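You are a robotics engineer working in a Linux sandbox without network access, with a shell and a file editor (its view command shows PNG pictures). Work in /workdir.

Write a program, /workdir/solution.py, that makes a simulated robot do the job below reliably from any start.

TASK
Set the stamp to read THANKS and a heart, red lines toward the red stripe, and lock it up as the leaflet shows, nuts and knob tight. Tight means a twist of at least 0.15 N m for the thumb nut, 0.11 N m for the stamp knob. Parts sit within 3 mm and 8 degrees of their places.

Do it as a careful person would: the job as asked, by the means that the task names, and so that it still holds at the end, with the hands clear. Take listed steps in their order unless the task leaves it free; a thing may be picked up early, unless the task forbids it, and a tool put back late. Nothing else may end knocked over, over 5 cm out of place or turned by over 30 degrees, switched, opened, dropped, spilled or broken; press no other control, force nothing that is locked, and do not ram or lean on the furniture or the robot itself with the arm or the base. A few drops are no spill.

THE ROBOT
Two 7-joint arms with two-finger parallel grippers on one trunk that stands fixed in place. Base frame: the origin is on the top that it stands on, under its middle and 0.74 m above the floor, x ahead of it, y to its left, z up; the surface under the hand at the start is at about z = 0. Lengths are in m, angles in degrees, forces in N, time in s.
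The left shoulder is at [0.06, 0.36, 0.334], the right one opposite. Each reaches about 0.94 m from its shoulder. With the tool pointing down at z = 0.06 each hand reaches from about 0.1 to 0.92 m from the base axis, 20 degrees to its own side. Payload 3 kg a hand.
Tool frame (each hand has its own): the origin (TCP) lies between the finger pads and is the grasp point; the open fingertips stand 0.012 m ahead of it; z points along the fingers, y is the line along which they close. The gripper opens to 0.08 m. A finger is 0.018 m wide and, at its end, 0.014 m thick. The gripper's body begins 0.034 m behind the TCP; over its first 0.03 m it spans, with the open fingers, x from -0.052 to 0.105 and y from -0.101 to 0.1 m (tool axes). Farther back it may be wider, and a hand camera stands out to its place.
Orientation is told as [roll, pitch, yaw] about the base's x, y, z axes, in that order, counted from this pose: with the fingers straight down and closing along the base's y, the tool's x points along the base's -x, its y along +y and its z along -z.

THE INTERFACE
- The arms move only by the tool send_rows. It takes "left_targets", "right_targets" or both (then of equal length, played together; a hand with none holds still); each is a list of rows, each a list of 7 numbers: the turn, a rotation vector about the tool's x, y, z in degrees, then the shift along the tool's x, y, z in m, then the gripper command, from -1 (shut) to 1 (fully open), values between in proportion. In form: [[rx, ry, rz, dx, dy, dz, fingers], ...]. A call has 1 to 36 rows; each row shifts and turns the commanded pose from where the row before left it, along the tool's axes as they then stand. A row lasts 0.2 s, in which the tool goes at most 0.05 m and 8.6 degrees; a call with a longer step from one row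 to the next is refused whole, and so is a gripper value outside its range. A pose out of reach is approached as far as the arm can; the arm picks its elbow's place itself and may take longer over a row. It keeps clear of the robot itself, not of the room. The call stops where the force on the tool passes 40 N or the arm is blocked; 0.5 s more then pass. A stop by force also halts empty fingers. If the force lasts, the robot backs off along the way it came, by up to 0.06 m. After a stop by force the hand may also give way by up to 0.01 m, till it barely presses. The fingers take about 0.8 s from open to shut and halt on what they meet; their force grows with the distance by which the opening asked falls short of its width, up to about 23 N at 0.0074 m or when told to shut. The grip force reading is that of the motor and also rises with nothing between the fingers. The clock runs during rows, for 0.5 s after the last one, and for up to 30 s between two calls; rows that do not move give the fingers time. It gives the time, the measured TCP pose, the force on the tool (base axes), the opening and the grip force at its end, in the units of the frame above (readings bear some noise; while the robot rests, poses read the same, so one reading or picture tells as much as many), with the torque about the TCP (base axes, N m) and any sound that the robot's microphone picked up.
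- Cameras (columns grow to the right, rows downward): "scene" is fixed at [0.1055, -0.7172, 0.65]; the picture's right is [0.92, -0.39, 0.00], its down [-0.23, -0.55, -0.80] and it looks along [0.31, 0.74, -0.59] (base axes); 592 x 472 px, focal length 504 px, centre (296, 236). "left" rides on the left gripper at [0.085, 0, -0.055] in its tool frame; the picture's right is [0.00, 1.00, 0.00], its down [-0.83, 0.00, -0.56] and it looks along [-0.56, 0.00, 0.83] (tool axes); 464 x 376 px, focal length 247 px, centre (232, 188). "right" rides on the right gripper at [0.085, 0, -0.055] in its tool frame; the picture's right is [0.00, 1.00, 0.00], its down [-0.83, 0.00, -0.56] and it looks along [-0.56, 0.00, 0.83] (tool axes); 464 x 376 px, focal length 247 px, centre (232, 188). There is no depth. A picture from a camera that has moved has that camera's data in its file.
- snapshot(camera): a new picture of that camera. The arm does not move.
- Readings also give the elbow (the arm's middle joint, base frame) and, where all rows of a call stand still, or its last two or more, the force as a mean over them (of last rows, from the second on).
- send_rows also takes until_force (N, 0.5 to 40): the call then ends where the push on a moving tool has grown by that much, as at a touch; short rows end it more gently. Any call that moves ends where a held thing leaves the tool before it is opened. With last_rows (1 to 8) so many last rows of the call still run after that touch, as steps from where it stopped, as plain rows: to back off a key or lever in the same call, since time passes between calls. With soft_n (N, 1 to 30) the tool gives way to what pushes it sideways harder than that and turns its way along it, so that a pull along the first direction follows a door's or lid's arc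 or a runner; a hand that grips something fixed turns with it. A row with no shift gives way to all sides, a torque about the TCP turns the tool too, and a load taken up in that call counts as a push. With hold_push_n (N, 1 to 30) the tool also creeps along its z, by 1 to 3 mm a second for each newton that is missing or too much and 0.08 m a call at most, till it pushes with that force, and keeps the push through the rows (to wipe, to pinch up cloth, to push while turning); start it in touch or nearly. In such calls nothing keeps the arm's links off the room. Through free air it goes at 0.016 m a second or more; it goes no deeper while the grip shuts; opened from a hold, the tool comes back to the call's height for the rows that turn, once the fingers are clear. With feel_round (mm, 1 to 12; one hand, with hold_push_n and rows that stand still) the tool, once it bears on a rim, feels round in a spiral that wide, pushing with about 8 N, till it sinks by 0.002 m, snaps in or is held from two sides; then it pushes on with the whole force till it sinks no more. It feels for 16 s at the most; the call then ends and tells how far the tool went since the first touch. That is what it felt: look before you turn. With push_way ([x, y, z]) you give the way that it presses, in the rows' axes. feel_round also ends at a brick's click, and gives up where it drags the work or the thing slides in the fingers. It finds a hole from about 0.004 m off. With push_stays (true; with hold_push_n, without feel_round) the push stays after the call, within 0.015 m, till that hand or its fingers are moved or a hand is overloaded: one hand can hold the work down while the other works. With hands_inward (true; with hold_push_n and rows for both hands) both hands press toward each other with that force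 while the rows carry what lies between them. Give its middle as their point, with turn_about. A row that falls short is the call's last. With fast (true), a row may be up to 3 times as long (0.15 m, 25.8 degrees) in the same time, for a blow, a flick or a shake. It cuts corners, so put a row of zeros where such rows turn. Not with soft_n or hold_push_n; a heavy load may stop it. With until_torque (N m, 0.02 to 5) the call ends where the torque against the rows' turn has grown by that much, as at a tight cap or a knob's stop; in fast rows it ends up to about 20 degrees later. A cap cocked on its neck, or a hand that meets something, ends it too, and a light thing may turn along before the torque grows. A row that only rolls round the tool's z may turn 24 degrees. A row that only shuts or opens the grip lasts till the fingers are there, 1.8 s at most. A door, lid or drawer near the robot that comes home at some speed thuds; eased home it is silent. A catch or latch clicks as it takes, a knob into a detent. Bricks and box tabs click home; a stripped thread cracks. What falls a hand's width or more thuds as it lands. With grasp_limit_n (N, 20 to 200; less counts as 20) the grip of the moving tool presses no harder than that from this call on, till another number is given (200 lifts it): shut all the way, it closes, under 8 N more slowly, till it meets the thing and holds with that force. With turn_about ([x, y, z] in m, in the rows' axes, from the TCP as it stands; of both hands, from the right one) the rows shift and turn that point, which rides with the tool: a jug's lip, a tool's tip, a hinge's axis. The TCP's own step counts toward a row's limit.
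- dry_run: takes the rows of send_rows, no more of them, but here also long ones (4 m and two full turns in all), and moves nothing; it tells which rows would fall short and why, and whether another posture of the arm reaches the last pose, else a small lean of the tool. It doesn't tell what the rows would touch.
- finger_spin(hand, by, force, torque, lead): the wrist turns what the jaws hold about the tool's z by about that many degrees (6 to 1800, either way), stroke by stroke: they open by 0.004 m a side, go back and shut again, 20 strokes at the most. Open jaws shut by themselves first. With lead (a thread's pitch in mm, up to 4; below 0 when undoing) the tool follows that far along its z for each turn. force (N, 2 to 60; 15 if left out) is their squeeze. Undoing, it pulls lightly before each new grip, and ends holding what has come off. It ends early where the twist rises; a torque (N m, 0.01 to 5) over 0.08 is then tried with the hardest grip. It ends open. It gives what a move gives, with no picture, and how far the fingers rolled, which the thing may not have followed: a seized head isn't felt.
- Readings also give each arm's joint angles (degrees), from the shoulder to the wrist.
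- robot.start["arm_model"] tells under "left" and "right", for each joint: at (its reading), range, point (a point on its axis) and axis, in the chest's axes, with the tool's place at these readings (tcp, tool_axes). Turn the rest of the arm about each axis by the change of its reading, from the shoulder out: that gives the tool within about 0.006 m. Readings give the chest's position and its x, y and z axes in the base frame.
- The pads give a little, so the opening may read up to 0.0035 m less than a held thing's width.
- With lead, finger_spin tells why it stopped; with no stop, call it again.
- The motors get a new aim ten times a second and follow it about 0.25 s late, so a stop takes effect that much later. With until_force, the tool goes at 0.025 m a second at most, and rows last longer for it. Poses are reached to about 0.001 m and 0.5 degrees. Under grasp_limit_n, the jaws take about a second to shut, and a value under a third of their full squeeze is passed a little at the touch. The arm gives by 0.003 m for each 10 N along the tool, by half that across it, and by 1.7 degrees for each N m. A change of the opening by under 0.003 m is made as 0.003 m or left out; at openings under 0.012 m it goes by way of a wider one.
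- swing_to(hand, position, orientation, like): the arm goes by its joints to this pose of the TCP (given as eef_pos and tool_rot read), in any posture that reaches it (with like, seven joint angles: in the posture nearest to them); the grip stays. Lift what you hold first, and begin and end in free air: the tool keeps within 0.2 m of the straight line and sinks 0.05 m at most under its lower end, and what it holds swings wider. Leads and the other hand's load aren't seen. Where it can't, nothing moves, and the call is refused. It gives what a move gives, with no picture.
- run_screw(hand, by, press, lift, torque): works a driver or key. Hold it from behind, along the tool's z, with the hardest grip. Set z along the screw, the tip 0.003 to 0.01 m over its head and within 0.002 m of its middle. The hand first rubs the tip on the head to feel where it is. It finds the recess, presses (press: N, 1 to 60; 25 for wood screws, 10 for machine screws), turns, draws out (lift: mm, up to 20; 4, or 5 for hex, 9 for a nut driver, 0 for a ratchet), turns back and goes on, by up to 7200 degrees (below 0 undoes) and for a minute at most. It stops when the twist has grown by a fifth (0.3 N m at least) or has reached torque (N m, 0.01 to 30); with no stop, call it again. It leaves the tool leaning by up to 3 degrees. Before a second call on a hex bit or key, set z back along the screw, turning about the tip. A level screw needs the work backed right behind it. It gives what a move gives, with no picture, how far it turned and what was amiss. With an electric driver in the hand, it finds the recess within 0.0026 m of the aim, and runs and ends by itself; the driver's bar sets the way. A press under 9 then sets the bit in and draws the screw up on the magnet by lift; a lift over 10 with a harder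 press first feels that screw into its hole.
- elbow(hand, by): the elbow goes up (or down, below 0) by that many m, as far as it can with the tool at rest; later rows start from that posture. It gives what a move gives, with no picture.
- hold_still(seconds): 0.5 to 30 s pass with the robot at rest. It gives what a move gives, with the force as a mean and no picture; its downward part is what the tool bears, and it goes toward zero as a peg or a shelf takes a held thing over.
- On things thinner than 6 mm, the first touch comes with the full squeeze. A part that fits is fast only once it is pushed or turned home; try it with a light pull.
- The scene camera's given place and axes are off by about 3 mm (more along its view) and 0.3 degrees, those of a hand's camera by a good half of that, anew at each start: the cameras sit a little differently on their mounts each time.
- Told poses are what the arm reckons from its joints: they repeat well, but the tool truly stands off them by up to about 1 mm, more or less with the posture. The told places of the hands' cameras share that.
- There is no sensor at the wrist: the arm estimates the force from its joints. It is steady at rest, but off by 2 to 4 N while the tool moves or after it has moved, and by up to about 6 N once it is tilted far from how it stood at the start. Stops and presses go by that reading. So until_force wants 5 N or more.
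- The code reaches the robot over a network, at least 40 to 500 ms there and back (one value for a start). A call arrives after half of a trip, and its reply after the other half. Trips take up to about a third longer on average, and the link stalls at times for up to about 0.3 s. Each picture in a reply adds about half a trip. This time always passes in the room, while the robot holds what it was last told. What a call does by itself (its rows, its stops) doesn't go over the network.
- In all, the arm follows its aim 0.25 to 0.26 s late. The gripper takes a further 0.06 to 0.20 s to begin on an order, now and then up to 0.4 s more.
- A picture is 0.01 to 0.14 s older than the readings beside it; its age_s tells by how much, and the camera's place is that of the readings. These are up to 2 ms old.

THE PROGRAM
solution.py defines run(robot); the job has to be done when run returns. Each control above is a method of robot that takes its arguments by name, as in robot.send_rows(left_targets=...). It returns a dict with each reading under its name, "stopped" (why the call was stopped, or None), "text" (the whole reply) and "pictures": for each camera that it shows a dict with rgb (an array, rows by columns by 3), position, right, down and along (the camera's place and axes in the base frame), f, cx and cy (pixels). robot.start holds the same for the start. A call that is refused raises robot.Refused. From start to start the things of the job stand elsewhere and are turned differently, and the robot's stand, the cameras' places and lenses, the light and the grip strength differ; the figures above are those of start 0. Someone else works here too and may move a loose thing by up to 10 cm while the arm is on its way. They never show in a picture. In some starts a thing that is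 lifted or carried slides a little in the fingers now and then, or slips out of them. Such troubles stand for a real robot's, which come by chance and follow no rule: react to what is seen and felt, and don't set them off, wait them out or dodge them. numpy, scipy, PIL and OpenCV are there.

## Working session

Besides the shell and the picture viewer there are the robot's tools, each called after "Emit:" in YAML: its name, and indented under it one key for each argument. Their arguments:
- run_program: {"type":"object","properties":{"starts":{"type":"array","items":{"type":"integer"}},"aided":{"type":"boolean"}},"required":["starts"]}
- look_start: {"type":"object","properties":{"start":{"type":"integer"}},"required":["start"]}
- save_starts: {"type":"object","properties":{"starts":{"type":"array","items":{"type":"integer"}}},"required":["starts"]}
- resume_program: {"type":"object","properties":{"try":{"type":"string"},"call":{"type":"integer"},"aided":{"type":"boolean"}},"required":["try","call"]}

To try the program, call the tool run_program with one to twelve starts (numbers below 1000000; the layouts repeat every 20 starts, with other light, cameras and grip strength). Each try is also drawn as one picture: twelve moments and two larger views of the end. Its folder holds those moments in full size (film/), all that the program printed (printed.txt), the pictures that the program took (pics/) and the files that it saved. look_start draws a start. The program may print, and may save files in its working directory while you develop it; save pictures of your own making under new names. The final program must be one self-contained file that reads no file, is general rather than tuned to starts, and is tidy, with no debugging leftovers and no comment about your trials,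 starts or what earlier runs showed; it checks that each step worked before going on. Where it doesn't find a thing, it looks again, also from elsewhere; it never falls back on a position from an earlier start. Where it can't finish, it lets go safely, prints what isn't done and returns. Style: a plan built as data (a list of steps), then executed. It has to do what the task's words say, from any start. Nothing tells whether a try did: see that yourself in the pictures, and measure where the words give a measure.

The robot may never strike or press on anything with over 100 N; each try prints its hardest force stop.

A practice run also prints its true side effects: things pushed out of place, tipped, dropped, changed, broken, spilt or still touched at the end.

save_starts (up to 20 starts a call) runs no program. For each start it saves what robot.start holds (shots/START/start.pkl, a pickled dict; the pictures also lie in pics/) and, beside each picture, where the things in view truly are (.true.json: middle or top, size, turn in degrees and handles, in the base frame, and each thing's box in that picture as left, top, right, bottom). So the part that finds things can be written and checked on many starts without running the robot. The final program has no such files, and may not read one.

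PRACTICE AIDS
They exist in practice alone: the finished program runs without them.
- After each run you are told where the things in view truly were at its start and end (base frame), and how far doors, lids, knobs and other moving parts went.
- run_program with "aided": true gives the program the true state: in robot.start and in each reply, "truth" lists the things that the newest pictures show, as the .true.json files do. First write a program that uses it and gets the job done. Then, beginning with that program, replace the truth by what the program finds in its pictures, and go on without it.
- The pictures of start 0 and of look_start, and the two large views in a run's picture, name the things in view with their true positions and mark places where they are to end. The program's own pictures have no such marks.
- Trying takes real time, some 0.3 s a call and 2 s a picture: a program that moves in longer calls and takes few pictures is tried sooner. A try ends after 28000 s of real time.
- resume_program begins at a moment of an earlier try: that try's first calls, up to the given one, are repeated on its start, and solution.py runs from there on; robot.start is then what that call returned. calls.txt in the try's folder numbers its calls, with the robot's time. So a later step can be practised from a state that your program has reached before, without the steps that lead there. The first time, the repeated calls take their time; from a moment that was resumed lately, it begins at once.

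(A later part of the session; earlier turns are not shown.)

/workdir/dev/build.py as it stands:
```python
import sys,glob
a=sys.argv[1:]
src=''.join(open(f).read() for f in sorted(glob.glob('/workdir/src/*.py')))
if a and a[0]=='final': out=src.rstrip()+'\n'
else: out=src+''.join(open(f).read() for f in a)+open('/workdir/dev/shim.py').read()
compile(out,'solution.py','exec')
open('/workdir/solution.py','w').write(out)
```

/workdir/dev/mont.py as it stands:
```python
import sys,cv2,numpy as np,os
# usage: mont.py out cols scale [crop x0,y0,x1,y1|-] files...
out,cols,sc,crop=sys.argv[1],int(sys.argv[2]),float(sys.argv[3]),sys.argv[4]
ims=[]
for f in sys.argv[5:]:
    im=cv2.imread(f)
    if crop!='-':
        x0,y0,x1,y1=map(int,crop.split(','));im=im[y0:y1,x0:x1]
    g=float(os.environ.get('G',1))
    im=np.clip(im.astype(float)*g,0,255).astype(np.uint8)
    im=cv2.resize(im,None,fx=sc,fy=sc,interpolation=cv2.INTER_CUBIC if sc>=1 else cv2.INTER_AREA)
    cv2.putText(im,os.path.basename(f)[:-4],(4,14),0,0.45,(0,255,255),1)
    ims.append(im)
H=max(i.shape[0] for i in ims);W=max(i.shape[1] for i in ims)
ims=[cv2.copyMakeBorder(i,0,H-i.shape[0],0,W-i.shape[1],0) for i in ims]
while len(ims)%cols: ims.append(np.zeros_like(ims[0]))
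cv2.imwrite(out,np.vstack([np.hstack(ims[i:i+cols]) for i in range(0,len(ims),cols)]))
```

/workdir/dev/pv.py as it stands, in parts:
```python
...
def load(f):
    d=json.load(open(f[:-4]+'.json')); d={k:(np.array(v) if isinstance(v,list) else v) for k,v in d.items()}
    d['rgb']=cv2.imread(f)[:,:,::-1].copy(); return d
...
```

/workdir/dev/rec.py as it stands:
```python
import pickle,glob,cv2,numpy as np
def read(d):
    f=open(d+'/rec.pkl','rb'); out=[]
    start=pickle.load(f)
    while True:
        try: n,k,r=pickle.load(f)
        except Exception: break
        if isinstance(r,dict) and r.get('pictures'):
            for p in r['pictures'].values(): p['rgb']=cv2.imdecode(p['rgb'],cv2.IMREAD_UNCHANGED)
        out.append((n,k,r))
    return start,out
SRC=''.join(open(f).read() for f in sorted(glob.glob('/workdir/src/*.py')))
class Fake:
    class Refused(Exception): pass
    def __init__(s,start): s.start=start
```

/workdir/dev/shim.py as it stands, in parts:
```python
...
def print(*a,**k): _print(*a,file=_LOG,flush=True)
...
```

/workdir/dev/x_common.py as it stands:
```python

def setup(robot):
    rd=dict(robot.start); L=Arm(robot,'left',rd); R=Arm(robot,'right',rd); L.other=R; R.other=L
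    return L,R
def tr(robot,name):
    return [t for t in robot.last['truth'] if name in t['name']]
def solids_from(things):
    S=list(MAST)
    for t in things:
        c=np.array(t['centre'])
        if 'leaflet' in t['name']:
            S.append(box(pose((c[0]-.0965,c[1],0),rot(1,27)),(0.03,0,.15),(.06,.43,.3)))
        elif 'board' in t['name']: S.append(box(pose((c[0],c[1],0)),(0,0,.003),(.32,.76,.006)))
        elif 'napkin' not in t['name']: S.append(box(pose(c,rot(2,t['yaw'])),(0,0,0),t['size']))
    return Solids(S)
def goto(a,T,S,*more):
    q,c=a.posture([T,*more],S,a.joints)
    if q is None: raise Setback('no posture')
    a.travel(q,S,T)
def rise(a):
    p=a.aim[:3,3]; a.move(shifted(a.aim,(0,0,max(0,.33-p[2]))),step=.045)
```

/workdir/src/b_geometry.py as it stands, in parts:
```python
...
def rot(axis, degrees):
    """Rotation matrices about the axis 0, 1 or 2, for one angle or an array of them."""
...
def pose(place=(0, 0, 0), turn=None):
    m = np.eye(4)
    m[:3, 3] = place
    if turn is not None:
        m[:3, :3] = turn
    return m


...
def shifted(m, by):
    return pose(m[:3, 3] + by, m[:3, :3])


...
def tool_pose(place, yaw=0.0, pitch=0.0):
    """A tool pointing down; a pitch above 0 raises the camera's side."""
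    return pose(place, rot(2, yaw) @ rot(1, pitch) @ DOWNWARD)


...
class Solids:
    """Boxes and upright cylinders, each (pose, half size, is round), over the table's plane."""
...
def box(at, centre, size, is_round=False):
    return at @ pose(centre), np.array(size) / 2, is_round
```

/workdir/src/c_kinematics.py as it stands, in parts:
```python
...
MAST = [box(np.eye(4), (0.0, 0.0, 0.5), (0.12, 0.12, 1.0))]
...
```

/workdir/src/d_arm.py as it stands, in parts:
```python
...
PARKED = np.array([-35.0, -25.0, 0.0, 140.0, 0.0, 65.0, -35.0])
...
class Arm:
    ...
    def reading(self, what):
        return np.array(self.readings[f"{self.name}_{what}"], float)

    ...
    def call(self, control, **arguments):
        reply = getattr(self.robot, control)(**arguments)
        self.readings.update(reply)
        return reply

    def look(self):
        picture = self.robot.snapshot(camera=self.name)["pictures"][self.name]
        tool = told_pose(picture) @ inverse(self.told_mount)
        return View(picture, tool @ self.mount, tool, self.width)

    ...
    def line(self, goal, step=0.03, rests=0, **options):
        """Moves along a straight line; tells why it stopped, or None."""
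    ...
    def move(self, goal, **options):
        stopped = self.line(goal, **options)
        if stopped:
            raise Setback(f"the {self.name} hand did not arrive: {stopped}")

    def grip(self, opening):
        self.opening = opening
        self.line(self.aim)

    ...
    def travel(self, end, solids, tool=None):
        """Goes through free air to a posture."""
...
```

```bash
cd /workdir; grep -v snapshot runs/011_start16/log.txt | cut -c1-420 | sed -n 8,45p; ls runs/011_start16/pics/*.png
```

```text
width 0.035
  #9 send_rows r t11 [0.4085,-0.29,0.0792] [0.1,0.1,-70.2] F[1.7,2.8,-1.7] w0.035 J[14,4,-2,164,2,12,80]  
  #11 swing_to r t15 [0.4063,-0.1399,0.0988] [-1.2,1.7,99.7] F[1.3,0.4,-1.5] w0.035 J[3,7,27,154,-15,20,-55] dJ4  
  #12 swing_to r t19 [0.4034,0.0102,0.0891] [-0.1,0.3,-90.1] F[2.2,0.9,-1.4] w0.035 J[-12,34,56,133,-50,37,-189] dJ1  
  #14 send_rows r t20 [0.4032,0.0102,0.0631] [0.0,0.2,-90.1] F[1.4,1.6,0.4] w0.035 J[-9,37,51,132,-54,35,-186]  
  #16 send_rows r t23 [0.403,0.01,0.0492] [-0.1,0.2,-90.1] F[1.1,0.6,2.6] w0.035 J[-7,39,49,131,-56,35,-185] {'until_force': 6} ["stopped in row 9 (right hand): the force on the tool changed by as much as was asked; the commanded pose now lies on the row's line, as far along as t"]
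PUT stopped in row 9 (right hand): the force on the tool changed by as much as was asked; the commanded pose now lies on the row's line, as far along as the tool got
  #18 send_rows r t24 [0.403,0.01,0.0491] [-0.1,0.2,-90.1] F[1.2,0.7,2.2] w0.06 J[-7,39,49,131,-56,35,-185]  
  #19 send_rows r t25 [0.4033,0.0101,0.099] [0.0,0.2,-90.1] F[0.3,1.8,-2.6] w0.06 J[-14,33,57,133,-48,38,-190]  
[{'name': 'locking plate', 'centre': [0.403, 0.01, 0.044], 'size': [0.204, 0.036, 0.016], 'yaw': -90.0, 'tilt': 0, 'foot_top_z': [0.036, 0.053]}]
  #21 swing_to r t28 [0.459,-0.1352,0.089] [0.4,0.2,135.2] F[1.2,0.9,0.9] w0.06 J[-11,17,37,144,-26,24,-87] dJ1  
  #22 swing_to r t31 [0.5139,-0.2795,0.0797] [0.1,0.1,0.1] F[2.4,3.8,0.0] w0.06 J[-4,16,12,144,-9,21,16] dJ1  
  #23 send_rows r t32 [0.5139,-0.2795,0.0797] [0.1,0.0,0.2] F[2.7,3.9,0.0] w0.045 J[-4,16,12,144,-9,21,16]  
  #25 send_rows r t34 [0.5142,-0.2797,0.0197] [0.1,0.1,0.2] F[1.4,1.1,-0.2] w0.045 J[0,26,7,142,-14,13,20]  
  #26 send_rows r t35 [0.5142,-0.2797,0.0197] [0.1,0.1,0.2] F[1.3,1.7,-0.2] w0.0217 J[0,26,7,142,-14,13,20]  
width 0.0217
  #27 send_rows r t36 [0.5133,-0.2798,0.08] [0.1,0.0,0.2] F[1.3,1.8,-2.3] w0.0217 J[-4,15,12,144,-9,21,16]  
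  #29 swing_to r t38 [0.4028,-0.0798,0.0951] [0.1,0.1,0.2] F[0.9,3.1,-0.8] w0.0217 J[22,11,16,148,-8,22,44] dJ1  
  #31 send_rows r t39 [0.4031,-0.0796,0.0688] [0.1,0.1,0.1] F[1.2,1.3,0.1] w0.0217 J[24,16,13,147,-11,18,47]  
  #33 send_rows r t40 [0.4028,-0.0801,0.0647] [0.1,0.1,0.2] F[0.4,2.0,2.9] w0.0217 J[24,16,13,147,-12,17,48] {'until_force': 6} ["stopped in row 4 (right hand): the force on the tool changed by as much as was asked; the commanded pose now lies on the row's line, as far along as t"]
PUT stopped in row 4 (right hand): the force on the tool changed by as much as was asked; the commanded pose now lies on the row's line, as far along as the tool got
[{'name': 'thumb nut', 'centre': [0.403, -0.08, 0.058], 'size': [0.024, 0.024, 0.013], 'yaw': 158.0, 'tilt': 0, 'foot_top_z': [0.051, 0.064]}, {'name': 'thumb nut', 'centre': [0.353, -0.079, 0.013], 'size': [0.024, 0.024, 0.013], 'yaw': 168.0, 'tilt': 0, 'foot_top_z': [0.006, 0.019]}]
  #35 finger_spin r t61 [0.4036,-0.08,0.0613] [-0.2,0.1,80.2] F[-0.3,0.9,1.7] w0.0047 J[31,17,7,147,-8,16,-35] {'by': 1800, 'lead': 1.0, 'torque': 0.2} ['fingers rolled: 100.0', 'strokes: 2', 'stopped: the grip shut on nothing']
[{'name': 'thumb nut', 'centre': [0.368, -0.12, 0.017], 'size': [0.024, 0.024, 0.013], 'yaw': -70.0, 'tilt': 90, 'foot_top_z': [0.001, 0.033]}, {'name': 'thumb nut', 'centre': [0.353, -0.079, 0.013], 'size': [0.024, 0.024, 0.013], 'yaw': 168.0, 'tilt': 0, 'foot_top_z': [0.006, 0.019]}]
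{'stopped': 'the grip shut on nothing', 'clock': 61.3, 'right_eef_pos': [0.4036, -0.08, 0.0613], 'right_tool_rot': [-0.2, 0.1, 80.2], 'right_contact_force': [-0.3, 0.9, 1.7], 'right_mean force': [-0.39, 0.88, 1.58], 'right_torque': [-0.09, -0.21, -0.05], 'right_width': 0.0047, 'right_grasp_force': 19.1, 'right_joint angles': [30.6, 16.6, 7.2, 147.2, -8.1, 16.3, -35.0], 'right_elbow': [0.1998, -0.2651, 0.613], 'chest 
  #37 send_rows r t63 [0.4036,-0.08,0.0612] [-0.2,0.1,80.2] F[-0.4,1.0,1.5] w0.0445 J[31,17,7,147,-8,16,-35]  
  #38 send_rows r t64 [0.4035,-0.0807,0.1117] [-0.2,0.1,80.2] F[1.5,1.6,0.1] w0.0445 J[28,8,10,148,-4,24,-38]  
  #40 swing_to r t67 [0.3532,-0.0792,0.08] [-0.1,0.1,0.1] F[0.2,2.8,-1.5] w0.0445 J[32,9,10,154,-6,16,48] dJ2  
  #41 send_rows r t68 [0.3533,-0.0792,0.0801] [-0.1,0.1,0.1] F[0.1,2.8,-1.5] w0.0445 J[32,9,10,154,-6,17,48]  
  #43 send_rows r t69 [0.3532,-0.0786,0.0377] [-0.2,0.1,0.1] F[0.8,2.5,-0.2] w0.0445 J[35,18,6,153,-12,10,52]  ['stops so far: 1, the hardest at 40 N', 'stopped in row 3 (right hand): the force on the tool passed its limit at 40 N (the readings are from after the stop); the commanded pose is now the me']
Traceback (most recent call last):
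  File "solution.py", line 527, in run
    try: _run(_Spy(robot))
         ~~~~^^^^^^^^^^^^^
  File "solution.py", line 479, in run
    c=n['centre']; pick(c,0,c[2]+.007,.045)
                   ~~~~^^^^^^^^^^^^^^^^^^^^
  File "solution.py", line 471, in pick
runs/011_start16/pics/000_left.png
runs/011_start16/pics/000_right.png
runs/011_start16/pics/000_scene.png
runs/011_start16/pics/007_right.png
runs/011_start16/pics/011_right.png
runs/011_start16/pics/015_right.png
runs/011_start16/pics/017_right.png
runs/011_start16/pics/020_right.png
runs/011_start16/pics/023_right.png
runs/011_start16/pics/028_right.png
runs/011_start16/pics/033_right.png
runs/011_start16/pics/035_right.png
runs/011_start16/pics/038_right.png
runs/011_start16/pics/040_right.png
runs/011_start16/pics/043_right.png
runs/011_start16/pics/046_right.png
runs/011_start16/pics/050_right.png
```

```bash
cd /workdir; P=runs/011_start16/pics; G=1.4 python3 dev/mont.py v.png 3 1 - $P/028_right.png $P/033_right.png $P/035_right.png $P/038_right.png $P/040_right.png $P/043_right.png
```

```text
(no output)
```

View /workdir/v.png

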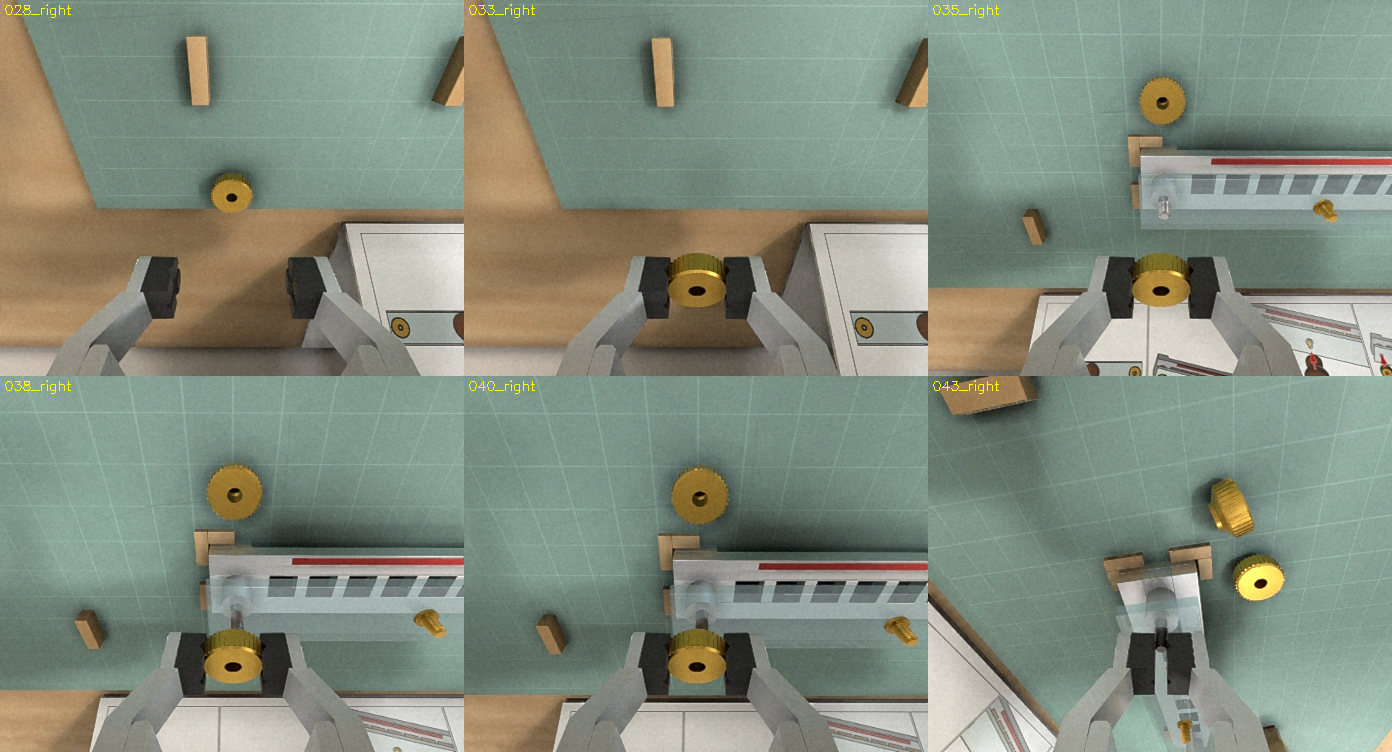

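```bash
cd /workdir; P=runs/011_start16/pics; G=1.5 python3 dev/mont.py v.png 3 3.2 165,165,305,320 $P/035_right.png $P/038_right.png $P/040_right.png; sed -n 28,42p runs/011_start16/calls.txt
```

```text
28 36.4 s snapshot
29 38.0 s swing_to
30 38.1 s snapshot
31 38.9 s send_rows
32 39.0 s snapshot
33 40.5 s send_rows
34 40.5 s snapshot
35 61.3 s finger_spin
36 61.3 s snapshot
37 62.8 s send_rows
38 63.8 s send_rows
39 63.8 s snapshot
40 66.7 s swing_to
41 67.5 s send_rows
42 67.6 s snapshot
```

View /workdir/v.png

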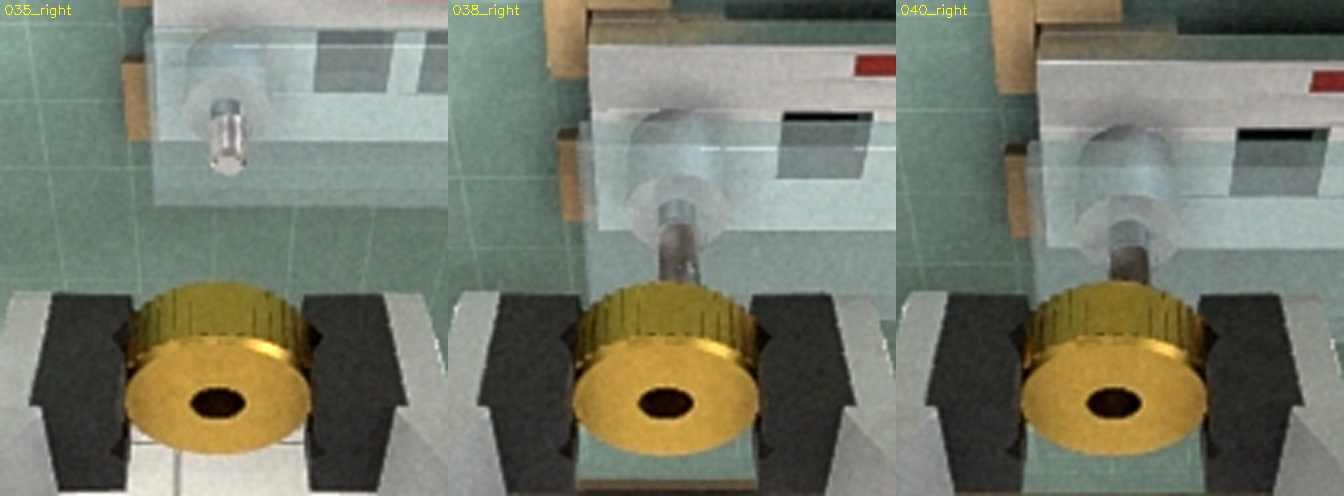

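```bash
cd /workdir; cat > dev/x_mech.py <<'E'
def run(robot):
    L,R=setup(robot); R.opening=0
    fr=np.array([.403,.01,0])
    S=Solids(MAST+[box(pose((.5465,.01,0),rot(1,27)),(0.03,0,.15),(.06,.43,.3))])
    def pick(p,yaw,z,op):
        T=tool_pose((p[0],p[1],z),yaw); H=shifted(T,(0,0,.06))
        goto(R,H,S,T); R.grip(op); R.look(); R.move(T,step=.02); R.grip(0); print('width',R.width); R.move(H); R.look()
    def put(p,yaw,z,**k):
        T=tool_pose((p[0],p[1],z),yaw); H=shifted(T,(0,0,.04))
        goto(R,H,S,T); R.look(); R.move(shifted(T,(0,0,.014))); R.look()
        print('PUT',R.line(shifted(T,(0,0,-.004)),step=.002,until_force=6)); R.look()
    def spin(name,tq):
        for i in range(3):
            r=R.call('finger_spin',hand='right',by=1800,lead=1.0,torque=tq);R.look();print(tr(robot,name))
            if r['stopped']: break
        R.aim=R.tool; R.opening=R.width; R.grip(.055); R.move(shifted(R.aim,(0,0,.07))); R.look()
    put(fr+(0,-.088,0),0,.055); print(tr(robot,'nut'))
    spin('nut',.2)
    pick((.353,-.079),90,.02,.04)
    put(fr+(0,.0868,0),0,.055); print(tr(robot,'nut'))
    spin('nut',.2)
    pick((.328,-.305),0,.042,.055)
    put(fr,0,.078); print(tr(robot,'knob'))
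    spin('knob',.15)
E
python3 dev/build.py dev/x_common.py dev/x_mech.py
```

```text
(no output)
```

Emit:
resume_program:
  try: "runs/011_start16"
  call: 30
  aided: true

```text
start 16: the program ran to its end; ended at 207 s after 23 calls; force stops 1, the hardest at 40 N; side effects: ls plate is still touched; picture: runs/012_start16/film.png
truly, at the start (base frame, m): letter k block middle [0.227, 0.279, 0.021], turned -120.0 degrees; heart block middle [0.442, 0.404, 0.015], turned -107.0 degrees; letter a block middle [0.33, 0.118, 0.021], turned 111.0 degrees; letter s block middle [0.269, 0.329, 0.021], turned -84.0 degrees; letter t block middle [0.394, 0.17, 0.021], turned -9.0 degrees; letter n block middle [0.316, 0.176, 0.021], turned 147.0 degrees; letter h block middle [0.248, 0.222, 0.021], turned -45.0 degrees; locking plate middle [0.409, -0.29, 0.014], turned -70.0 degrees; thumb nut middle [0.514, -0.28, 0.013], turned 157.0 degrees; thumb nut middle [0.353, -0.079, 0.013], turned 168.0 degrees; stamp knob middle [0.328, -0.305, 0.028], turned -90.0 degrees; stamp leaflet middle [0.643, 0.01, 0.133], turned -90.0 degrees; letter e block middle [0.458, 0.191, 0.021], turned -90.0 degrees; letter r block middle [0.318, 0.315, 0.021], turned 0.0 degrees; stamp frame middle [0.403, 0.01, 0.029], turned -90.0 degrees; stamp parts board middle [0.373, 0.01, 0.008], turned -90.0 degrees
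truly, at the end (base frame, m): letter k block middle [0.227, 0.279, 0.021], turned -120.0 degrees; heart block middle [0.442, 0.404, 0.015], turned -107.0 degrees; letter a block middle [0.33, 0.118, 0.021], turned 111.0 degrees; letter s block middle [0.269, 0.329, 0.021], turned -84.0 degrees; letter t block middle [0.394, 0.17, 0.021], turned -9.0 degrees; letter n block middle [0.316, 0.176, 0.021], turned 147.0 degrees; letter h block middle [0.248, 0.222, 0.021], turned -45.0 degrees; locking plate middle [0.404, 0.01, 0.044], turned -90.0 degrees; thumb nut middle [0.402, -0.079, 0.049], turned 135.0 degrees; thumb nut middle [0.353, -0.079, 0.013], turned 168.0 degrees; stamp knob middle [0.328, -0.305, 0.028], turned -90.0 degrees; stamp parts board middle [0.373, 0.01, 0.008], turned -90.0 degrees; stamp frame middle [0.403, 0.009, 0.029], turned -90.0 degrees; letter e block middle [0.458, 0.191, 0.021], turned -90.0 degrees; stamp leaflet middle [0.643, 0.01, 0.133], turned -90.0 degrees; teal stitched napkin middle [0.336, 0.602, 0.001], its own corners [[0.468, 0.48, 0.001], [0.459, 0.724, 0.002], [0.213, 0.718, 0.001], [0.221, 0.474, 0.003]], 100% lying open
CRASH .move(H); R.look()
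                                         ~~~~~~^^^^^^^^^^^^
  File "solution.py", line 294, in move
    raise Setback(f"the {self.name} hand did not arrive: {stopped}")
<run_path>.Setback: the right hand did not arrive: stopped in row 3 (right hand): the force on the tool passed its limit at 40 N (the readings are from after the stop); the commanded pose is now the measured one
```

```bash
cd /workdir; grep -v snapshot runs/012_start16/log.txt | cut -c1-400 | head -24; ls runs/012_start16/pics/*.png | xargs -n1 basename | tr '\n' ' '
```

```text
  #1 swing_to r t41 [0.4032,-0.0784,0.095] [0.1,0.1,0.2] F[1.6,2.2,-0.3] w0.0217 J[27,11,11,148,-5,21,43] dJ1  
  #3 send_rows r t42 [0.4037,-0.0782,0.0691] [0.2,0.0,0.1] F[0.8,2.7,0.0] w0.0217 J[28,15,10,147,-8,18,45]  
  #5 send_rows r t43 [0.4027,-0.0786,0.0618] [0.1,0.0,0.2] F[0.5,1.8,0.8] w0.0217 J[29,17,9,147,-9,16,46] {'until_force': 6} ["stopped in row 5 (right hand): the force on the tool changed by as much as was asked; the commanded pose now lies on the row's line, as far along as t"]
PUT stopped in row 5 (right hand): the force on the tool changed by as much as was asked; the commanded pose now lies on the row's line, as far along as the tool got
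[{'name': 'thumb nut', 'centre': [0.402, -0.078, 0.055], 'size': [0.024, 0.024, 0.013], 'yaw': 158.0, 'tilt': 0, 'foot_top_z': [0.048, 0.061]}, {'name': 'thumb nut', 'centre': [0.353, -0.079, 0.013], 'size': [0.024, 0.024, 0.013], 'yaw': 168.0, 'tilt': 0, 'foot_top_z': [0.006, 0.019]}]
  #7 finger_spin r t104 [0.4029,-0.0785,0.0587] [-0.7,0.2,-100.9] F[2.4,2.0,0.9] w0.0348 J[71,20,-27,146,30,19,118] {'by': 1800, 'lead': 1.0, 'torque': 0.2} ['fingers rolled: 1000.0', 'strokes: 7']
[{'name': 'thumb nut', 'centre': [0.403, -0.079, 0.052], 'size': [0.024, 0.024, 0.013], 'yaw': -124.0, 'tilt': 0, 'foot_top_z': [0.045, 0.058]}, {'name': 'thumb nut', 'centre': [0.353, -0.079, 0.013], 'size': [0.024, 0.024, 0.013], 'yaw': 168.0, 'tilt': 0, 'foot_top_z': [0.006, 0.019]}]
  #9 finger_spin r t175 [0.403,-0.0789,0.0567] [0.3,0.3,-101.6] F[-0.2,1.2,-0.4] w0.035 J[71,20,-26,146,29,18,120] {'by': 1800, 'lead': 1.0, 'torque': 0.2} ['fingers rolled: 1080.0', 'strokes: 7']
[{'name': 'thumb nut', 'centre': [0.402, -0.079, 0.049], 'size': [0.024, 0.024, 0.013], 'yaw': -124.0, 'tilt': 0, 'foot_top_z': [0.042, 0.055]}, {'name': 'thumb nut', 'centre': [0.353, -0.079, 0.013], 'size': [0.024, 0.024, 0.013], 'yaw': 168.0, 'tilt': 0, 'foot_top_z': [0.006, 0.019]}]
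  #11 finger_spin r t199 [0.4031,-0.0784,0.0561] [0.0,-0.3,21.5] F[0.7,3.5,-0.4] w0.035 J[40,17,-1,147,0,15,18] {'by': 1800, 'lead': 1.0, 'torque': 0.2} ['fingers rolled: 109.0', 'strokes: 3', 'stopped: the twist at the wrist rose to the torque asked for']
[{'name': 'thumb nut', 'centre': [0.402, -0.079, 0.049], 'size': [0.024, 0.024, 0.013], 'yaw': 135.0, 'tilt': 0, 'foot_top_z': [0.042, 0.055]}, {'name': 'thumb nut', 'centre': [0.353, -0.079, 0.013], 'size': [0.024, 0.024, 0.013], 'yaw': 168.0, 'tilt': 0, 'foot_top_z': [0.006, 0.019]}]
  #13 send_rows r t201 [0.4032,-0.0784,0.0561] [0.0,-0.3,21.5] F[0.7,3.6,-0.4] w0.0549 J[40,17,-1,147,0,15,18]  
  #14 send_rows r t202 [0.4024,-0.0788,0.1261] [0.0,-0.3,21.6] F[0.7,3.7,-1.1] w0.0549 J[40,5,-1,149,0,26,18]  
  #16 swing_to r t204 [0.3529,-0.0788,0.0803] [-0.1,0.2,90.2] F[3.0,2.0,0.3] w0.0549 J[34,9,8,155,-6,16,-42] dJ1  
  #17 send_rows r t205 [0.3528,-0.0788,0.0802] [0.0,0.2,90.2] F[2.9,1.9,0.3] w0.0399 J[34,9,8,154,-5,16,-42]  
  #19 send_rows r t207 [0.355,-0.078,0.0545] [-0.2,0.2,90.2] F[0.9,1.6,4.3] w0.0397 J[36,15,6,153,-9,12,-40]  ['stops so far: 1, the hardest at 40 N', 'stopped in row 3 (right hand): the force on the tool passed its limit at 40 N (the readings are from after the stop); the commanded pose is now the me']
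Traceback (most recent call last):
  File "solution.py", line 521, in run
    try: _run(_Spy(robot))
         ~~~~^^^^^^^^^^^^^
  File "solution.py", line 480, in run
    pick((.353,-.079),90,.02,.04)
    ~~~~^^^^^^^^^^^^^^^^^^^^^^^^^
  File "solution.py", line 468, in pick
036_right.png 039_left.png 040_right.png 041_scene.png 043_right.png 045_right.png 047_right.png 050_right.png 053_right.png 056_right.png 059_right.png 062_right.png 
```

```bash
cd /workdir
tail -12 runs/012_start16/calls.txt | head -4; cat > dev/x_mech.py <<'E'
def run(robot):
    L,R=setup(robot)
    fr=np.array([.403,.01,0])
    S=Solids(MAST+[box(pose((.5465,.01,0),rot(1,27)),(0.03,0,.15),(.06,.43,.3))])
    def pick(p,yaw,z,op):
        T=tool_pose((p[0],p[1],z),yaw); H=shifted(T,(0,0,.06))
        goto(R,H,S,T); R.grip(op); R.look(); R.move(T,step=.02); R.grip(0); print('width',R.width); R.move(shifted(H,(0,0,.03))); R.look()
    def put(p,yaw,z,**k):
        T=tool_pose((p[0],p[1],z),yaw); H=shifted(T,(0,0,.04))
        goto(R,H,S,T); R.look(); R.move(shifted(T,(0,0,.014))); R.look()
        print('PUT',R.line(shifted(T,(0,0,-.004)),step=.002,until_force=6)); R.look()
    def spin(name,tq):
        for i in range(5):
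            r=R.call('finger_spin',hand='right',by=1800,lead=1.0,torque=tq);R.look();print(tr(robot,name))
            if r['stopped']: break
        R.aim=R.tool; R.opening=R.width; R.grip(.055); R.move(shifted(R.aim,(0,0,.07))); R.look()
    pick((.353,-.079),0,.02,.04)
    for dy in (.0015,.001,0):
        put(fr+(0,.088+dy,0),0,.055); print(dy,tr(robot,'nut'))
        if dy: R.move(shifted(R.aim,(0,0,.03)))
    spin('nut',.2)
    pick((.328,-.305),0,.042,.055)
    for dy in (.002,.001,0):
        put(fr+(0,dy,0),0,.078); print(dy,tr(robot,'knob'))
        if dy: R.move(shifted(R.aim,(0,0,.03)))
    spin('knob',.15)
E
python3 dev/build.py dev/x_common.py dev/x_mech.py; grep -n . runs/012_start16/calls.txt | sed -n 40,52p
```

```text
42 104.6 s snapshot
43 174.7 s finger_spin
44 174.8 s snapshot
45 199.2 s finger_spin
40:40 43.4 s snapshot
41:41 104.5 s finger_spin
42:42 104.6 s snapshot
43:43 174.7 s finger_spin
44:44 174.8 s snapshot
45:45 199.2 s finger_spin
46:46 199.3 s snapshot
47:47 200.6 s send_rows
48:48 201.8 s send_rows
49:49 201.9 s snapshot
50:50 204.2 s swing_to
51:51 205.3 s send_rows
52:52 205.4 s snapshot
```

Emit:
resume_program:
  try: "runs/012_start16"
  call: 49
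  aided: true

```text
start 16: the program ran to its end; ended at 389 s after 51 calls; force stops 0; side effects: none; picture: runs/013_start16/film.png
truly, at the start (base frame, m): letter k block middle [0.227, 0.279, 0.021], turned -120.0 degrees; heart block middle [0.442, 0.404, 0.015], turned -107.0 degrees; letter a block middle [0.33, 0.118, 0.021], turned 111.0 degrees; letter s block middle [0.269, 0.329, 0.021], turned -84.0 degrees; letter t block middle [0.394, 0.17, 0.021], turned -9.0 degrees; letter n block middle [0.316, 0.176, 0.021], turned 147.0 degrees; letter h block middle [0.248, 0.222, 0.021], turned -45.0 degrees; locking plate middle [0.409, -0.29, 0.014], turned -70.0 degrees; thumb nut middle [0.514, -0.28, 0.013], turned 157.0 degrees; thumb nut middle [0.353, -0.079, 0.013], turned 168.0 degrees; stamp knob middle [0.328, -0.305, 0.028], turned -90.0 degrees; stamp leaflet middle [0.643, 0.01, 0.133], turned -90.0 degrees; letter e block middle [0.458, 0.191, 0.021], turned -90.0 degrees; letter r block middle [0.318, 0.315, 0.021], turned 0.0 degrees; stamp frame middle [0.403, 0.01, 0.029], turned -90.0 degrees; stamp parts board middle [0.373, 0.01, 0.008], turned -90.0 degrees
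truly, at the end (base frame, m): letter k block middle [0.227, 0.279, 0.021], turned -120.0 degrees; heart block middle [0.442, 0.404, 0.015], turned -107.0 degrees; letter a block middle [0.33, 0.118, 0.021], turned 111.0 degrees; letter s block middle [0.269, 0.329, 0.021], turned -84.0 degrees; letter t block middle [0.394, 0.17, 0.021], turned -9.0 degrees; letter n block middle [0.316, 0.176, 0.021], turned 147.0 degrees; letter h block middle [0.248, 0.222, 0.021], turned -45.0 degrees; locking plate middle [0.403, 0.009, 0.044], turned -90.0 degrees; thumb nut middle [0.403, -0.079, 0.049], turned 138.0 degrees; thumb nut middle [0.404, 0.097, 0.049], turned 130.0 degrees; stamp knob middle [0.328, -0.305, 0.028], turned -90.0 degrees; stamp frame middle [0.403, 0.009, 0.029], turned -90.0 degrees; stamp parts board middle [0.373, 0.01, 0.008], turned -90.0 degrees; teal stitched napkin middle [0.336, 0.602, 0.001], its own corners [[0.468, 0.48, 0.001], [0.459, 0.724, 0.002], [0.213, 0.718, 0.001], [0.221, 0.474, 0.003]], 100% lying open; stamp leaflet middle [0.643, 0.01, 0.133], turned -90.0 degrees; letter r block middle [0.318, 0.315, 0.021], turned 0.0 degrees
CRASH 8, in pick
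    goto(R,H,S,T); R.grip(op); R.look(); R.move(T,step=.02); R.grip(0); print('width',R.width); R.move(shifted(H,(0,0,.03))); R.look()
    ~~~~^^^^^^^^^
  File "solution.py", line 459, in goto
    a.travel(q,S,T)
    ~~~~~~~~^^^^^^^
  File "solution.py", line 426, in travel
    raise Setback(f"the {self.name} arm finds no clear way")
<run_path>.Setback: the right arm finds no clear way
```

```bash
cd /workdir; grep -v snapshot runs/013_start16/log.txt | cut -c1-330 | sed 's/stopped in row.*//' | sed -n 6,50p | grep -v "send_rows.*\]  $"; tail -3 runs/013_start16/calls.txt
```

```text
  #8 swing_to r t210 [0.4035,0.0994,0.095] [0.1,0.0,0.3] F[0.7,1.4,-1.0] w0.0222 J[43,26,10,122,-8,32,58] dJ0  
  #12 send_rows r t213 [0.403,0.0996,0.0649] [0.0,0.0,0.2] F[0.5,2.3,0.7] w0.0222 J[44,30,9,121,-9,29,59] {'until_force': 6} ["
PUT 
0.0015 [{'name': 'thumb nut', 'centre': [0.403, 0.1, 0.058], 'size': [0.024, 0.024, 0.013], 'yaw': 151.0, 'tilt': 0, 'foot_top_z': [0.051, 0.064]}]
  #15 swing_to r t215 [0.4032,0.0986,0.0947] [0.1,0.0,0.2] F[0.9,2.1,-0.6] w0.0222 J[43,26,10,122,-8,32,58] dJ1  
  #19 send_rows r t217 [0.4031,0.0996,0.0651] [0.0,0.0,0.2] F[-0.2,2.1,0.5] w0.0222 J[44,30,9,121,-9,29,59] {'until_force': 6} ["
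PUT 
0.001 [{'name': 'thumb nut', 'centre': [0.403, 0.1, 0.058], 'size': [0.024, 0.024, 0.013], 'yaw': 151.0, 'tilt': 0, 'foot_top_z': [0.051, 0.064]}]
  #22 swing_to r t219 [0.4029,0.0981,0.0955] [0.0,0.0,0.2] F[0.0,2.6,-1.0] w0.0222 J[43,26,10,122,-8,32,58] dJ1  
  #26 send_rows r t222 [0.4029,0.0979,0.0619] [0.0,0.0,0.2] F[1.0,2.6,0.7] w0.022 J[44,30,9,122,-9,29,59] {'until_force': 6} ["
PUT 
0 [{'name': 'thumb nut', 'centre': [0.403, 0.098, 0.055], 'size': [0.024, 0.024, 0.013], 'yaw': 152.0, 'tilt': 0, 'foot_top_z': [0.048, 0.061]}]
  #28 finger_spin r t282 [0.4036,0.0973,0.0592] [0.0,0.4,-80.8] F[-0.5,1.6,-0.1] w0.0357 J[72,32,-18,121,20,29,120] {'by': 1800, 'lead': 1.0, 'torque': 0.2} ['fingers rolled: 980.0', 'strokes: 6']
[{'name': 'thumb nut', 'centre': [0.403, 0.097, 0.052], 'size': [0.024, 0.024, 0.013], 'yaw': -103.0, 'tilt': 0, 'foot_top_z': [0.045, 0.058]}]
  #30 finger_spin r t343 [0.4044,0.0974,0.057] [0.2,0.5,-81.4] F[1.2,0.8,-1.1] w0.0348 J[74,33,-20,121,23,29,119] {'by': 1800, 'lead': 1.0, 'torque': 0.2} ['fingers rolled: 900.0', 'strokes: 6']
[{'name': 'thumb nut', 'centre': [0.404, 0.097, 0.049], 'size': [0.024, 0.024, 0.013], 'yaw': 76.0, 'tilt': 0, 'foot_top_z': [0.043, 0.056]}]
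  #32 finger_spin r t378 [0.4031,0.0968,0.0556] [0.0,0.1,16.8] F[0.4,1.9,0.8] w0.035 J[51,31,2,122,-2,28,38] {'by': 1800, 'lead': 1.0, 'torque': 0.2} ['fingers rolled: 301.0', 'strokes: 4', 'stopped: the twist at the wrist rose to the torque asked for']
[{'name': 'thumb nut', 'centre': [0.404, 0.097, 0.049], 'size': [0.024, 0.024, 0.013], 'yaw': 130.0, 'tilt': 0, 'foot_top_z': [0.042, 0.055]}]
  #37 swing_to r t383 [0.3639,-0.1063,0.1142] [-3.1,-5.7,5.9] F[1.3,2.9,-1.2] w0.0549 J[68,1,-29,158,-17,18,49] dJ7  
  #38 swing_to right REFUSED it found no way there; nothing moved [ 0.328 -0.305  0.102] [ 73. -48. -87. 171. -79.  49.  61.]
  #39 swing_to r t384 [0.3452,-0.2061,0.1228] [-1.6,-3.3,6.1] F[1.0,1.5,-0.2] w0.0549 J[74,-16,-56,169,-43,23,53] dJ4  
  #40 swing_to right REFUSED it found no way there; nothing moved [ 0.328 -0.305  0.102] [ 73. -48. -87. 171. -79.  49.  61.]
  #41 swing_to r t385 [0.3485,-0.2301,0.1359] [-1.1,-2.8,5.6] F[1.5,1.6,-0.2] w0.0549 J[71,-24,-59,169,-48,30,52] dJ3  
  #42 swing_to right REFUSED it found no way there; nothing moved [ 0.351 -0.257  0.133] [ 75. -33. -70. 169. -60.  37.  57.]
  #43 swing_to r t386 [0.3496,-0.2308,0.1668] [-1.0,-3.0,5.2] F[0.7,1.2,-0.6] w0.0549 J[65,-31,-51,169,-45,38,50] dJ3  
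  #44 swing_to right REFUSED it found no way there; nothing moved [ 0.352 -0.316  0.14 ] [ 67. -52. -77. 169. -70.  55.  61.]
  #45 swing_to r t388 [0.3492,-0.2308,0.1966] [-0.6,-3.5,4.2] F[0.7,1.5,-2.9] w0.0549 J[60,-37,-44,169,-40,44,48] dJ3  
  #46 swing_to r t389 [0.3525,-0.2706,0.171] [-0.4,-2.2,1.0] F[0.8,2.8,-0.3] w0.0549 J[67,-45,-63,169,-57,49,55] dJ1  
  #47 swing_to right REFUSED it found no way there; nothing moved [ 0.352 -0.316  0.14 ] [ 67. -52. -77. 169. -70.  55.  61.]
Traceback (most recent call last):
  File "solution.py", line 523, in run
    try: _run(_Spy(robot))
         ~~~~^^^^^^^^^^^^^
  File "solution.py", line 483, in run
    pick((.328,-.305),0,.042,.055)
    ~~~~^^^^^^^^^^^^^^^^^^^^^^^^^^
  File "solution.py", line 468, in pick
93 386.4 s swing_to
94 387.5 s swing_to
95 388.8 s swing_to
```

```bash
cd /workdir; cat dev/t_swing.py; cat > dev/x_mech.py <<'E'
def run(robot):
    L,R=setup(robot)
    fr=np.array([.4034,.0093,0])
    S=Solids(MAST+[box(pose((.5465,.01,0),rot(1,27)),(0.03,0,.15),(.06,.43,.3)),box(pose(fr),(0,0,.03),(.04,.21,.06))])
    rise(R); R.travel(PARKED,S); R=L
    def pick(p,yaw,z,op):
        T=tool_pose((p[0],p[1],z),yaw); H=shifted(T,(0,0,.06))
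        goto(R,H,S,T); R.grip(op); R.look(); R.move(T,step=.02); R.grip(0); print('width',R.width); R.move(shifted(H,(0,0,.03))); R.look()
    def put(p,yaw,z,**k):
        T=tool_pose((p[0],p[1],z),yaw); H=shifted(T,(0,0,.04))
        goto(R,H,S,T); R.look(); R.move(shifted(T,(0,0,.016))); R.look()
        print('PUT',R.line(shifted(T,(0,0,-.004)),step=.002,until_force=6)); R.look()
    def spin(name,tq):
        for i in range(5):
            r=R.call('finger_spin',hand=R.name,by=1800,lead=1.0,torque=tq);R.look();print(tr(robot,name))
            if r['stopped']: break
        R.aim=R.tool; R.opening=R.width
    pick((.328,-.305),0,.042,.055)
    for dy in (.002,.001,0):
        put(fr+(0,dy,0),0,.078); print(dy,tr(robot,'knob'))
        if dy: R.move(shifted(R.aim,(0,0,.03)))
    spin('knob',.15)
    R.grip(0)
    for i in range(16):
        R.line(R.aim@pose(turn=rot(2,1.5)),rests=2); R.look()
        print('TQ',R.reading('torque'),R.reading('tool_rot')[2],tr(robot,'knob')[0]['yaw'],tr(robot,'frame')[0]['yaw'])
        if abs(R.reading('torque')[2])>.45: break
    R.grip(.055); R.move(shifted(R.aim,(0,0,.07))); R.look()
E
python3 dev/build.py dev/x_common.py dev/x_mech.py; sed -n 80,86p runs/013_start16/calls.txt
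```

```text
import sys;sys.path.insert(0,'/workdir/dev')
from rec import *
exec(SRC);exec(open('dev/x_common.py').read())
np.set_printoptions(precision=3,suppress=True,linewidth=200)
rows=[];msgs=[]
for d in sorted(glob.glob(sys.argv[1])):
    st,calls=read(d);L,R=setup(Fake(st));S=Solids([])
    for n,k,r in calls:
        if n=='swing_to':
            a=L if k['hand']=='left' else R
            q0,q1=a.joints,np.array(k['like']);J=np.linspace(q0,q1,40)
            ax,o=(p[:,5] for p in a.chain.frames(J))
            sl=np.linspace(o[0],o[-1],40)
            b=a.chain.balls(J);e,ro=LINK_OF>2,LINK_OF<2
            D=np.linalg.norm(b[:,e,None]-b[:,None,ro],axis=-1)-RADII[e,None]-RADII[ro]
            ok=not isinstance(r,str)
            dj=np.abs(np.array(r[a.name+'_joint angles'])-q1).max() if ok else -1
            rows.append([ok,np.linalg.norm(o-sl,axis=1).max(),min(o[0,2],o[-1,2])-o[:,2].min(),np.degrees(np.arccos(-ax[:,2,2].max())),D.min(),D[-1].min(),q1[3],a.chain.margin(q1).min(),np.abs(q1-q0).max(),dj,(r['clock']-a.readings['clock']) if ok else 0])
            if not ok: msgs.append(r)
        if isinstance(r,dict): L.readings.update(r)
rows=np.array(rows,float);np.save('sw.npy',rows)
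import collections;print(collections.Counter(msgs),len(rows))
names='dev sink tilt selfmin selfend j4 margin span dj time'.split()
for i,nm in enumerate(names):
    print(nm,'ok',np.percentile(rows[rows[:,0]==1,i+1],[0,10,50,90,97,100]),'ref',np.percentile(rows[rows[:,0]==0,i+1],[0,10,50,90,100]))
print(rows[rows[:,0]==0][:25,1:9])
80 221.7 s snapshot
81 282.0 s finger_spin
82 282.1 s snapshot
83 342.7 s finger_spin
84 342.8 s snapshot
85 378.4 s finger_spin
86 378.5 s snapshot
```

```bash
cd /workdir; sed -n 87,90p runs/013_start16/calls.txt; python3 - <<'E'
import numpy as np
r=np.load('sw.npy'); ok=r[:,0]==1
for j4 in (160,162,164,166,168,170):
    print(j4,[ (sc,int((m:=(r[:,6]<=j4)&(r[:,4]>=sc)).sum()),int((m&~ok).sum())) for sc in (0,.01,.015,.02,.03)])
E
```

```text
87 379.6 s send_rows
88 380.8 s send_rows
89 380.8 s snapshot
90 382.7 s swing_to
160 [(0, 213, 0), (0.01, 213, 0), (0.015, 211, 0), (0.02, 211, 0), (0.03, 208, 0)]
162 [(0, 235, 2), (0.01, 235, 2), (0.015, 233, 2), (0.02, 233, 2), (0.03, 230, 2)]
164 [(0, 269, 3), (0.01, 269, 3), (0.015, 267, 3), (0.02, 267, 3), (0.03, 262, 3)]
166 [(0, 297, 8), (0.01, 296, 7), (0.015, 292, 6), (0.02, 292, 6), (0.03, 284, 5)]
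168 [(0, 326, 21), (0.01, 323, 18), (0.015, 316, 15), (0.02, 315, 14), (0.03, 307, 13)]
170 [(0, 349, 28), (0.01, 344, 23), (0.015, 337, 20), (0.02, 336, 19), (0.03, 328, 18)]
```

Emit:
resume_program:
  try: "runs/013_start16"
  call: 89
  aided: true

```text
start 16: the program ran to its end; ended at 582 s after 50 calls; force stops 0; side effects: none; picture: runs/014_start16/film.png
truly, at the start (base frame, m): letter k block middle [0.227, 0.279, 0.021], turned -120.0 degrees; heart block middle [0.442, 0.404, 0.015], turned -107.0 degrees; letter a block middle [0.33, 0.118, 0.021], turned 111.0 degrees; letter s block middle [0.269, 0.329, 0.021], turned -84.0 degrees; letter t block middle [0.394, 0.17, 0.021], turned -9.0 degrees; letter n block middle [0.316, 0.176, 0.021], turned 147.0 degrees; letter h block middle [0.248, 0.222, 0.021], turned -45.0 degrees; locking plate middle [0.409, -0.29, 0.014], turned -70.0 degrees; thumb nut middle [0.514, -0.28, 0.013], turned 157.0 degrees; thumb nut middle [0.353, -0.079, 0.013], turned 168.0 degrees; stamp knob middle [0.328, -0.305, 0.028], turned -90.0 degrees; stamp leaflet middle [0.643, 0.01, 0.133], turned -90.0 degrees; letter e block middle [0.458, 0.191, 0.021], turned -90.0 degrees; letter r block middle [0.318, 0.315, 0.021], turned 0.0 degrees; stamp frame middle [0.403, 0.01, 0.029], turned -90.0 degrees; stamp parts board middle [0.373, 0.01, 0.008], turned -90.0 degrees
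truly, at the end (base frame, m): letter k block middle [0.227, 0.279, 0.021], turned -120.0 degrees; heart block middle [0.442, 0.404, 0.015], turned -107.0 degrees; letter a block middle [0.33, 0.118, 0.021], turned 111.0 degrees; letter s block middle [0.269, 0.329, 0.021], turned -84.0 degrees; letter t block middle [0.394, 0.17, 0.021], turned -9.0 degrees; letter n block middle [0.316, 0.176, 0.021], turned 147.0 degrees; letter h block middle [0.248, 0.222, 0.021], turned -45.0 degrees; locking plate middle [0.403, 0.011, 0.044], turned -90.0 degrees; thumb nut middle [0.402, -0.078, 0.049], turned 138.0 degrees; thumb nut middle [0.404, 0.098, 0.049], turned 89.0 degrees; stamp knob middle [0.403, 0.011, 0.066], turned -11.0 degrees; stamp frame middle [0.403, 0.01, 0.029], turned -90.0 degrees; stamp parts board middle [0.373, 0.01, 0.008], turned -90.0 degrees; letter e block middle [0.458, 0.191, 0.021], turned -90.0 degrees; stamp leaflet middle [0.643, 0.01, 0.133], turned -90.0 degrees; letter r block middle [0.318, 0.315, 0.021], turned 0.0 degrees
```

```bash
cd /workdir; grep -v snapshot runs/014_start16/log.txt | cut -c1-330 | sed 's/stopped in row.*//' | grep -v "send_rows.*\]  $"; ls runs/014_start16/pics/*.png | xargs -n1 basename | tr '\n' ' '
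```

```text
  #2 swing_to r t385 [0.3971,-0.5965,0.3605] [0.1,-0.3,-0.1] F[1.9,3.7,-0.7] w0.0549 J[-34,-25,-1,140,0,65,-35] dJ1  
  #3 swing_to l t387 [0.3644,0.1448,0.231] [2.0,2.9,-10.7] F[-0.4,-0.9,0.2] w0.08 J[22,-21,14,155,6,48,20] dJ0  
  #4 swing_to l t390 [0.3281,-0.3049,0.1021] [0.0,0.1,0.1] F[-0.2,0.0,0.8] w0.08 J[58,46,12,85,-11,50,74] dJ2  
width 0.0323
  #11 swing_to l t398 [0.4036,0.0118,0.1175] [0.3,-0.1,0.1] F[-0.5,-0.6,0.1] w0.0323 J[34,13,10,140,-5,28,49] dJ1  
  #15 send_rows l t400 [0.4033,0.0111,0.0889] [0.2,-0.1,0.1] F[-0.1,-0.2,0.0] w0.0323 J[35,17,9,139,-7,24,51] {'until_force': 6} ["
PUT 
0.002 [{'name': 'stamp knob', 'centre': [0.404, 0.011, 0.075], 'size': [0.034, 0.034, 0.044], 'yaw': -90.0, 'tilt': 0, 'foot_top_z': [0.052, 0.097]}]
  #18 swing_to l t402 [0.403,0.0102,0.1185] [0.3,-0.1,0.1] F[-0.2,0.6,0.0] w0.0323 J[34,13,10,139,-5,28,50] dJ0  
  #22 send_rows l t405 [0.4032,0.01,0.0859] [0.2,-0.2,0.1] F[-0.1,-0.5,0.5] w0.0323 J[35,18,9,139,-8,24,51] {'until_force': 6} ["
PUT 
0.001 [{'name': 'stamp knob', 'centre': [0.403, 0.01, 0.072], 'size': [0.034, 0.034, 0.044], 'yaw': -90.0, 'tilt': 0, 'foot_top_z': [0.05, 0.094]}]
  #25 swing_to l t407 [0.4035,0.0093,0.1187] [0.2,-0.1,0.1] F[-0.2,1.0,-0.3] w0.0323 J[34,13,11,139,-5,28,50] dJ1  
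  #29 send_rows l t410 [0.4036,0.009,0.0883] [0.3,-0.1,0.1] F[-1.0,0.5,1.9] w0.0323 J[35,17,10,139,-7,24,51] {'until_force': 6} ["
PUT 
0 [{'name': 'stamp knob', 'centre': [0.404, 0.009, 0.074], 'size': [0.034, 0.034, 0.044], 'yaw': -90.0, 'tilt': 0, 'foot_top_z': [0.052, 0.096]}]
  #31 finger_spin l t475 [0.4032,0.0112,0.0837] [0.5,0.2,79.4] F[-1.0,-1.7,0.4] w0.0505 J[-18,36,59,135,-54,38,-198] {'by': 1800, 'lead': 1.0, 'torque': 0.15} ['fingers rolled: 1180.0', 'strokes: 7']
[{'name': 'stamp knob', 'centre': [0.403, 0.011, 0.069], 'size': [0.034, 0.034, 0.044], 'yaw': 169.0, 'tilt': 0, 'foot_top_z': [0.047, 0.091]}]
  #33 finger_spin l t538 [0.4028,0.011,0.0806] [-0.2,0.2,78.9] F[-1.1,-0.2,-0.4] w0.0505 J[-18,37,59,135,-56,38,-197] {'by': 1800, 'lead': 1.0, 'torque': 0.15} ['fingers rolled: 900.0', 'strokes: 6']
[{'name': 'stamp knob', 'centre': [0.402, 0.011, 0.067], 'size': [0.034, 0.034, 0.044], 'yaw': -10.0, 'tilt': 0, 'foot_top_z': [0.045, 0.089]}]
  #35 finger_spin l t574 [0.4024,0.0113,0.0797] [0.3,0.2,140.2] F[0.7,0.1,0.1] w0.0505 J[-10,30,50,136,-46,32,-142] {'by': 1800, 'lead': 1.0, 'torque': 0.15} ['fingers rolled: 313.0', 'strokes: 4', 'stopped: the twist at the wrist rose to the torque asked for']
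[{'name': 'stamp knob', 'centre': [0.403, 0.011, 0.066], 'size': [0.034, 0.034, 0.044], 'yaw': -8.0, 'tilt': 0, 'foot_top_z': [0.044, 0.088]}]
TQ [-0.24 -0.01  0.1 ] 139.3 -9.0 -90.0
TQ [-0.3  -0.02  0.26] 137.9 -11.0 -90.0
TQ [-0.1  -0.08  0.59] 136.8 -11.0 -90.0
real time 273.12179923057556 cpu 0.948194709
107_right.png 109_left.png 110_right.png 111_scene.png 117_left.png 121_left.png 123_left.png 125_left.png 128_left.png 131_left.png 133_left.png 135_left.png 138_left.png 140_left.png 142_left.png 145_left.png 148_left.png 151_left.png 154_left.png 156_left.png 158_left.png 161_left.png 
```

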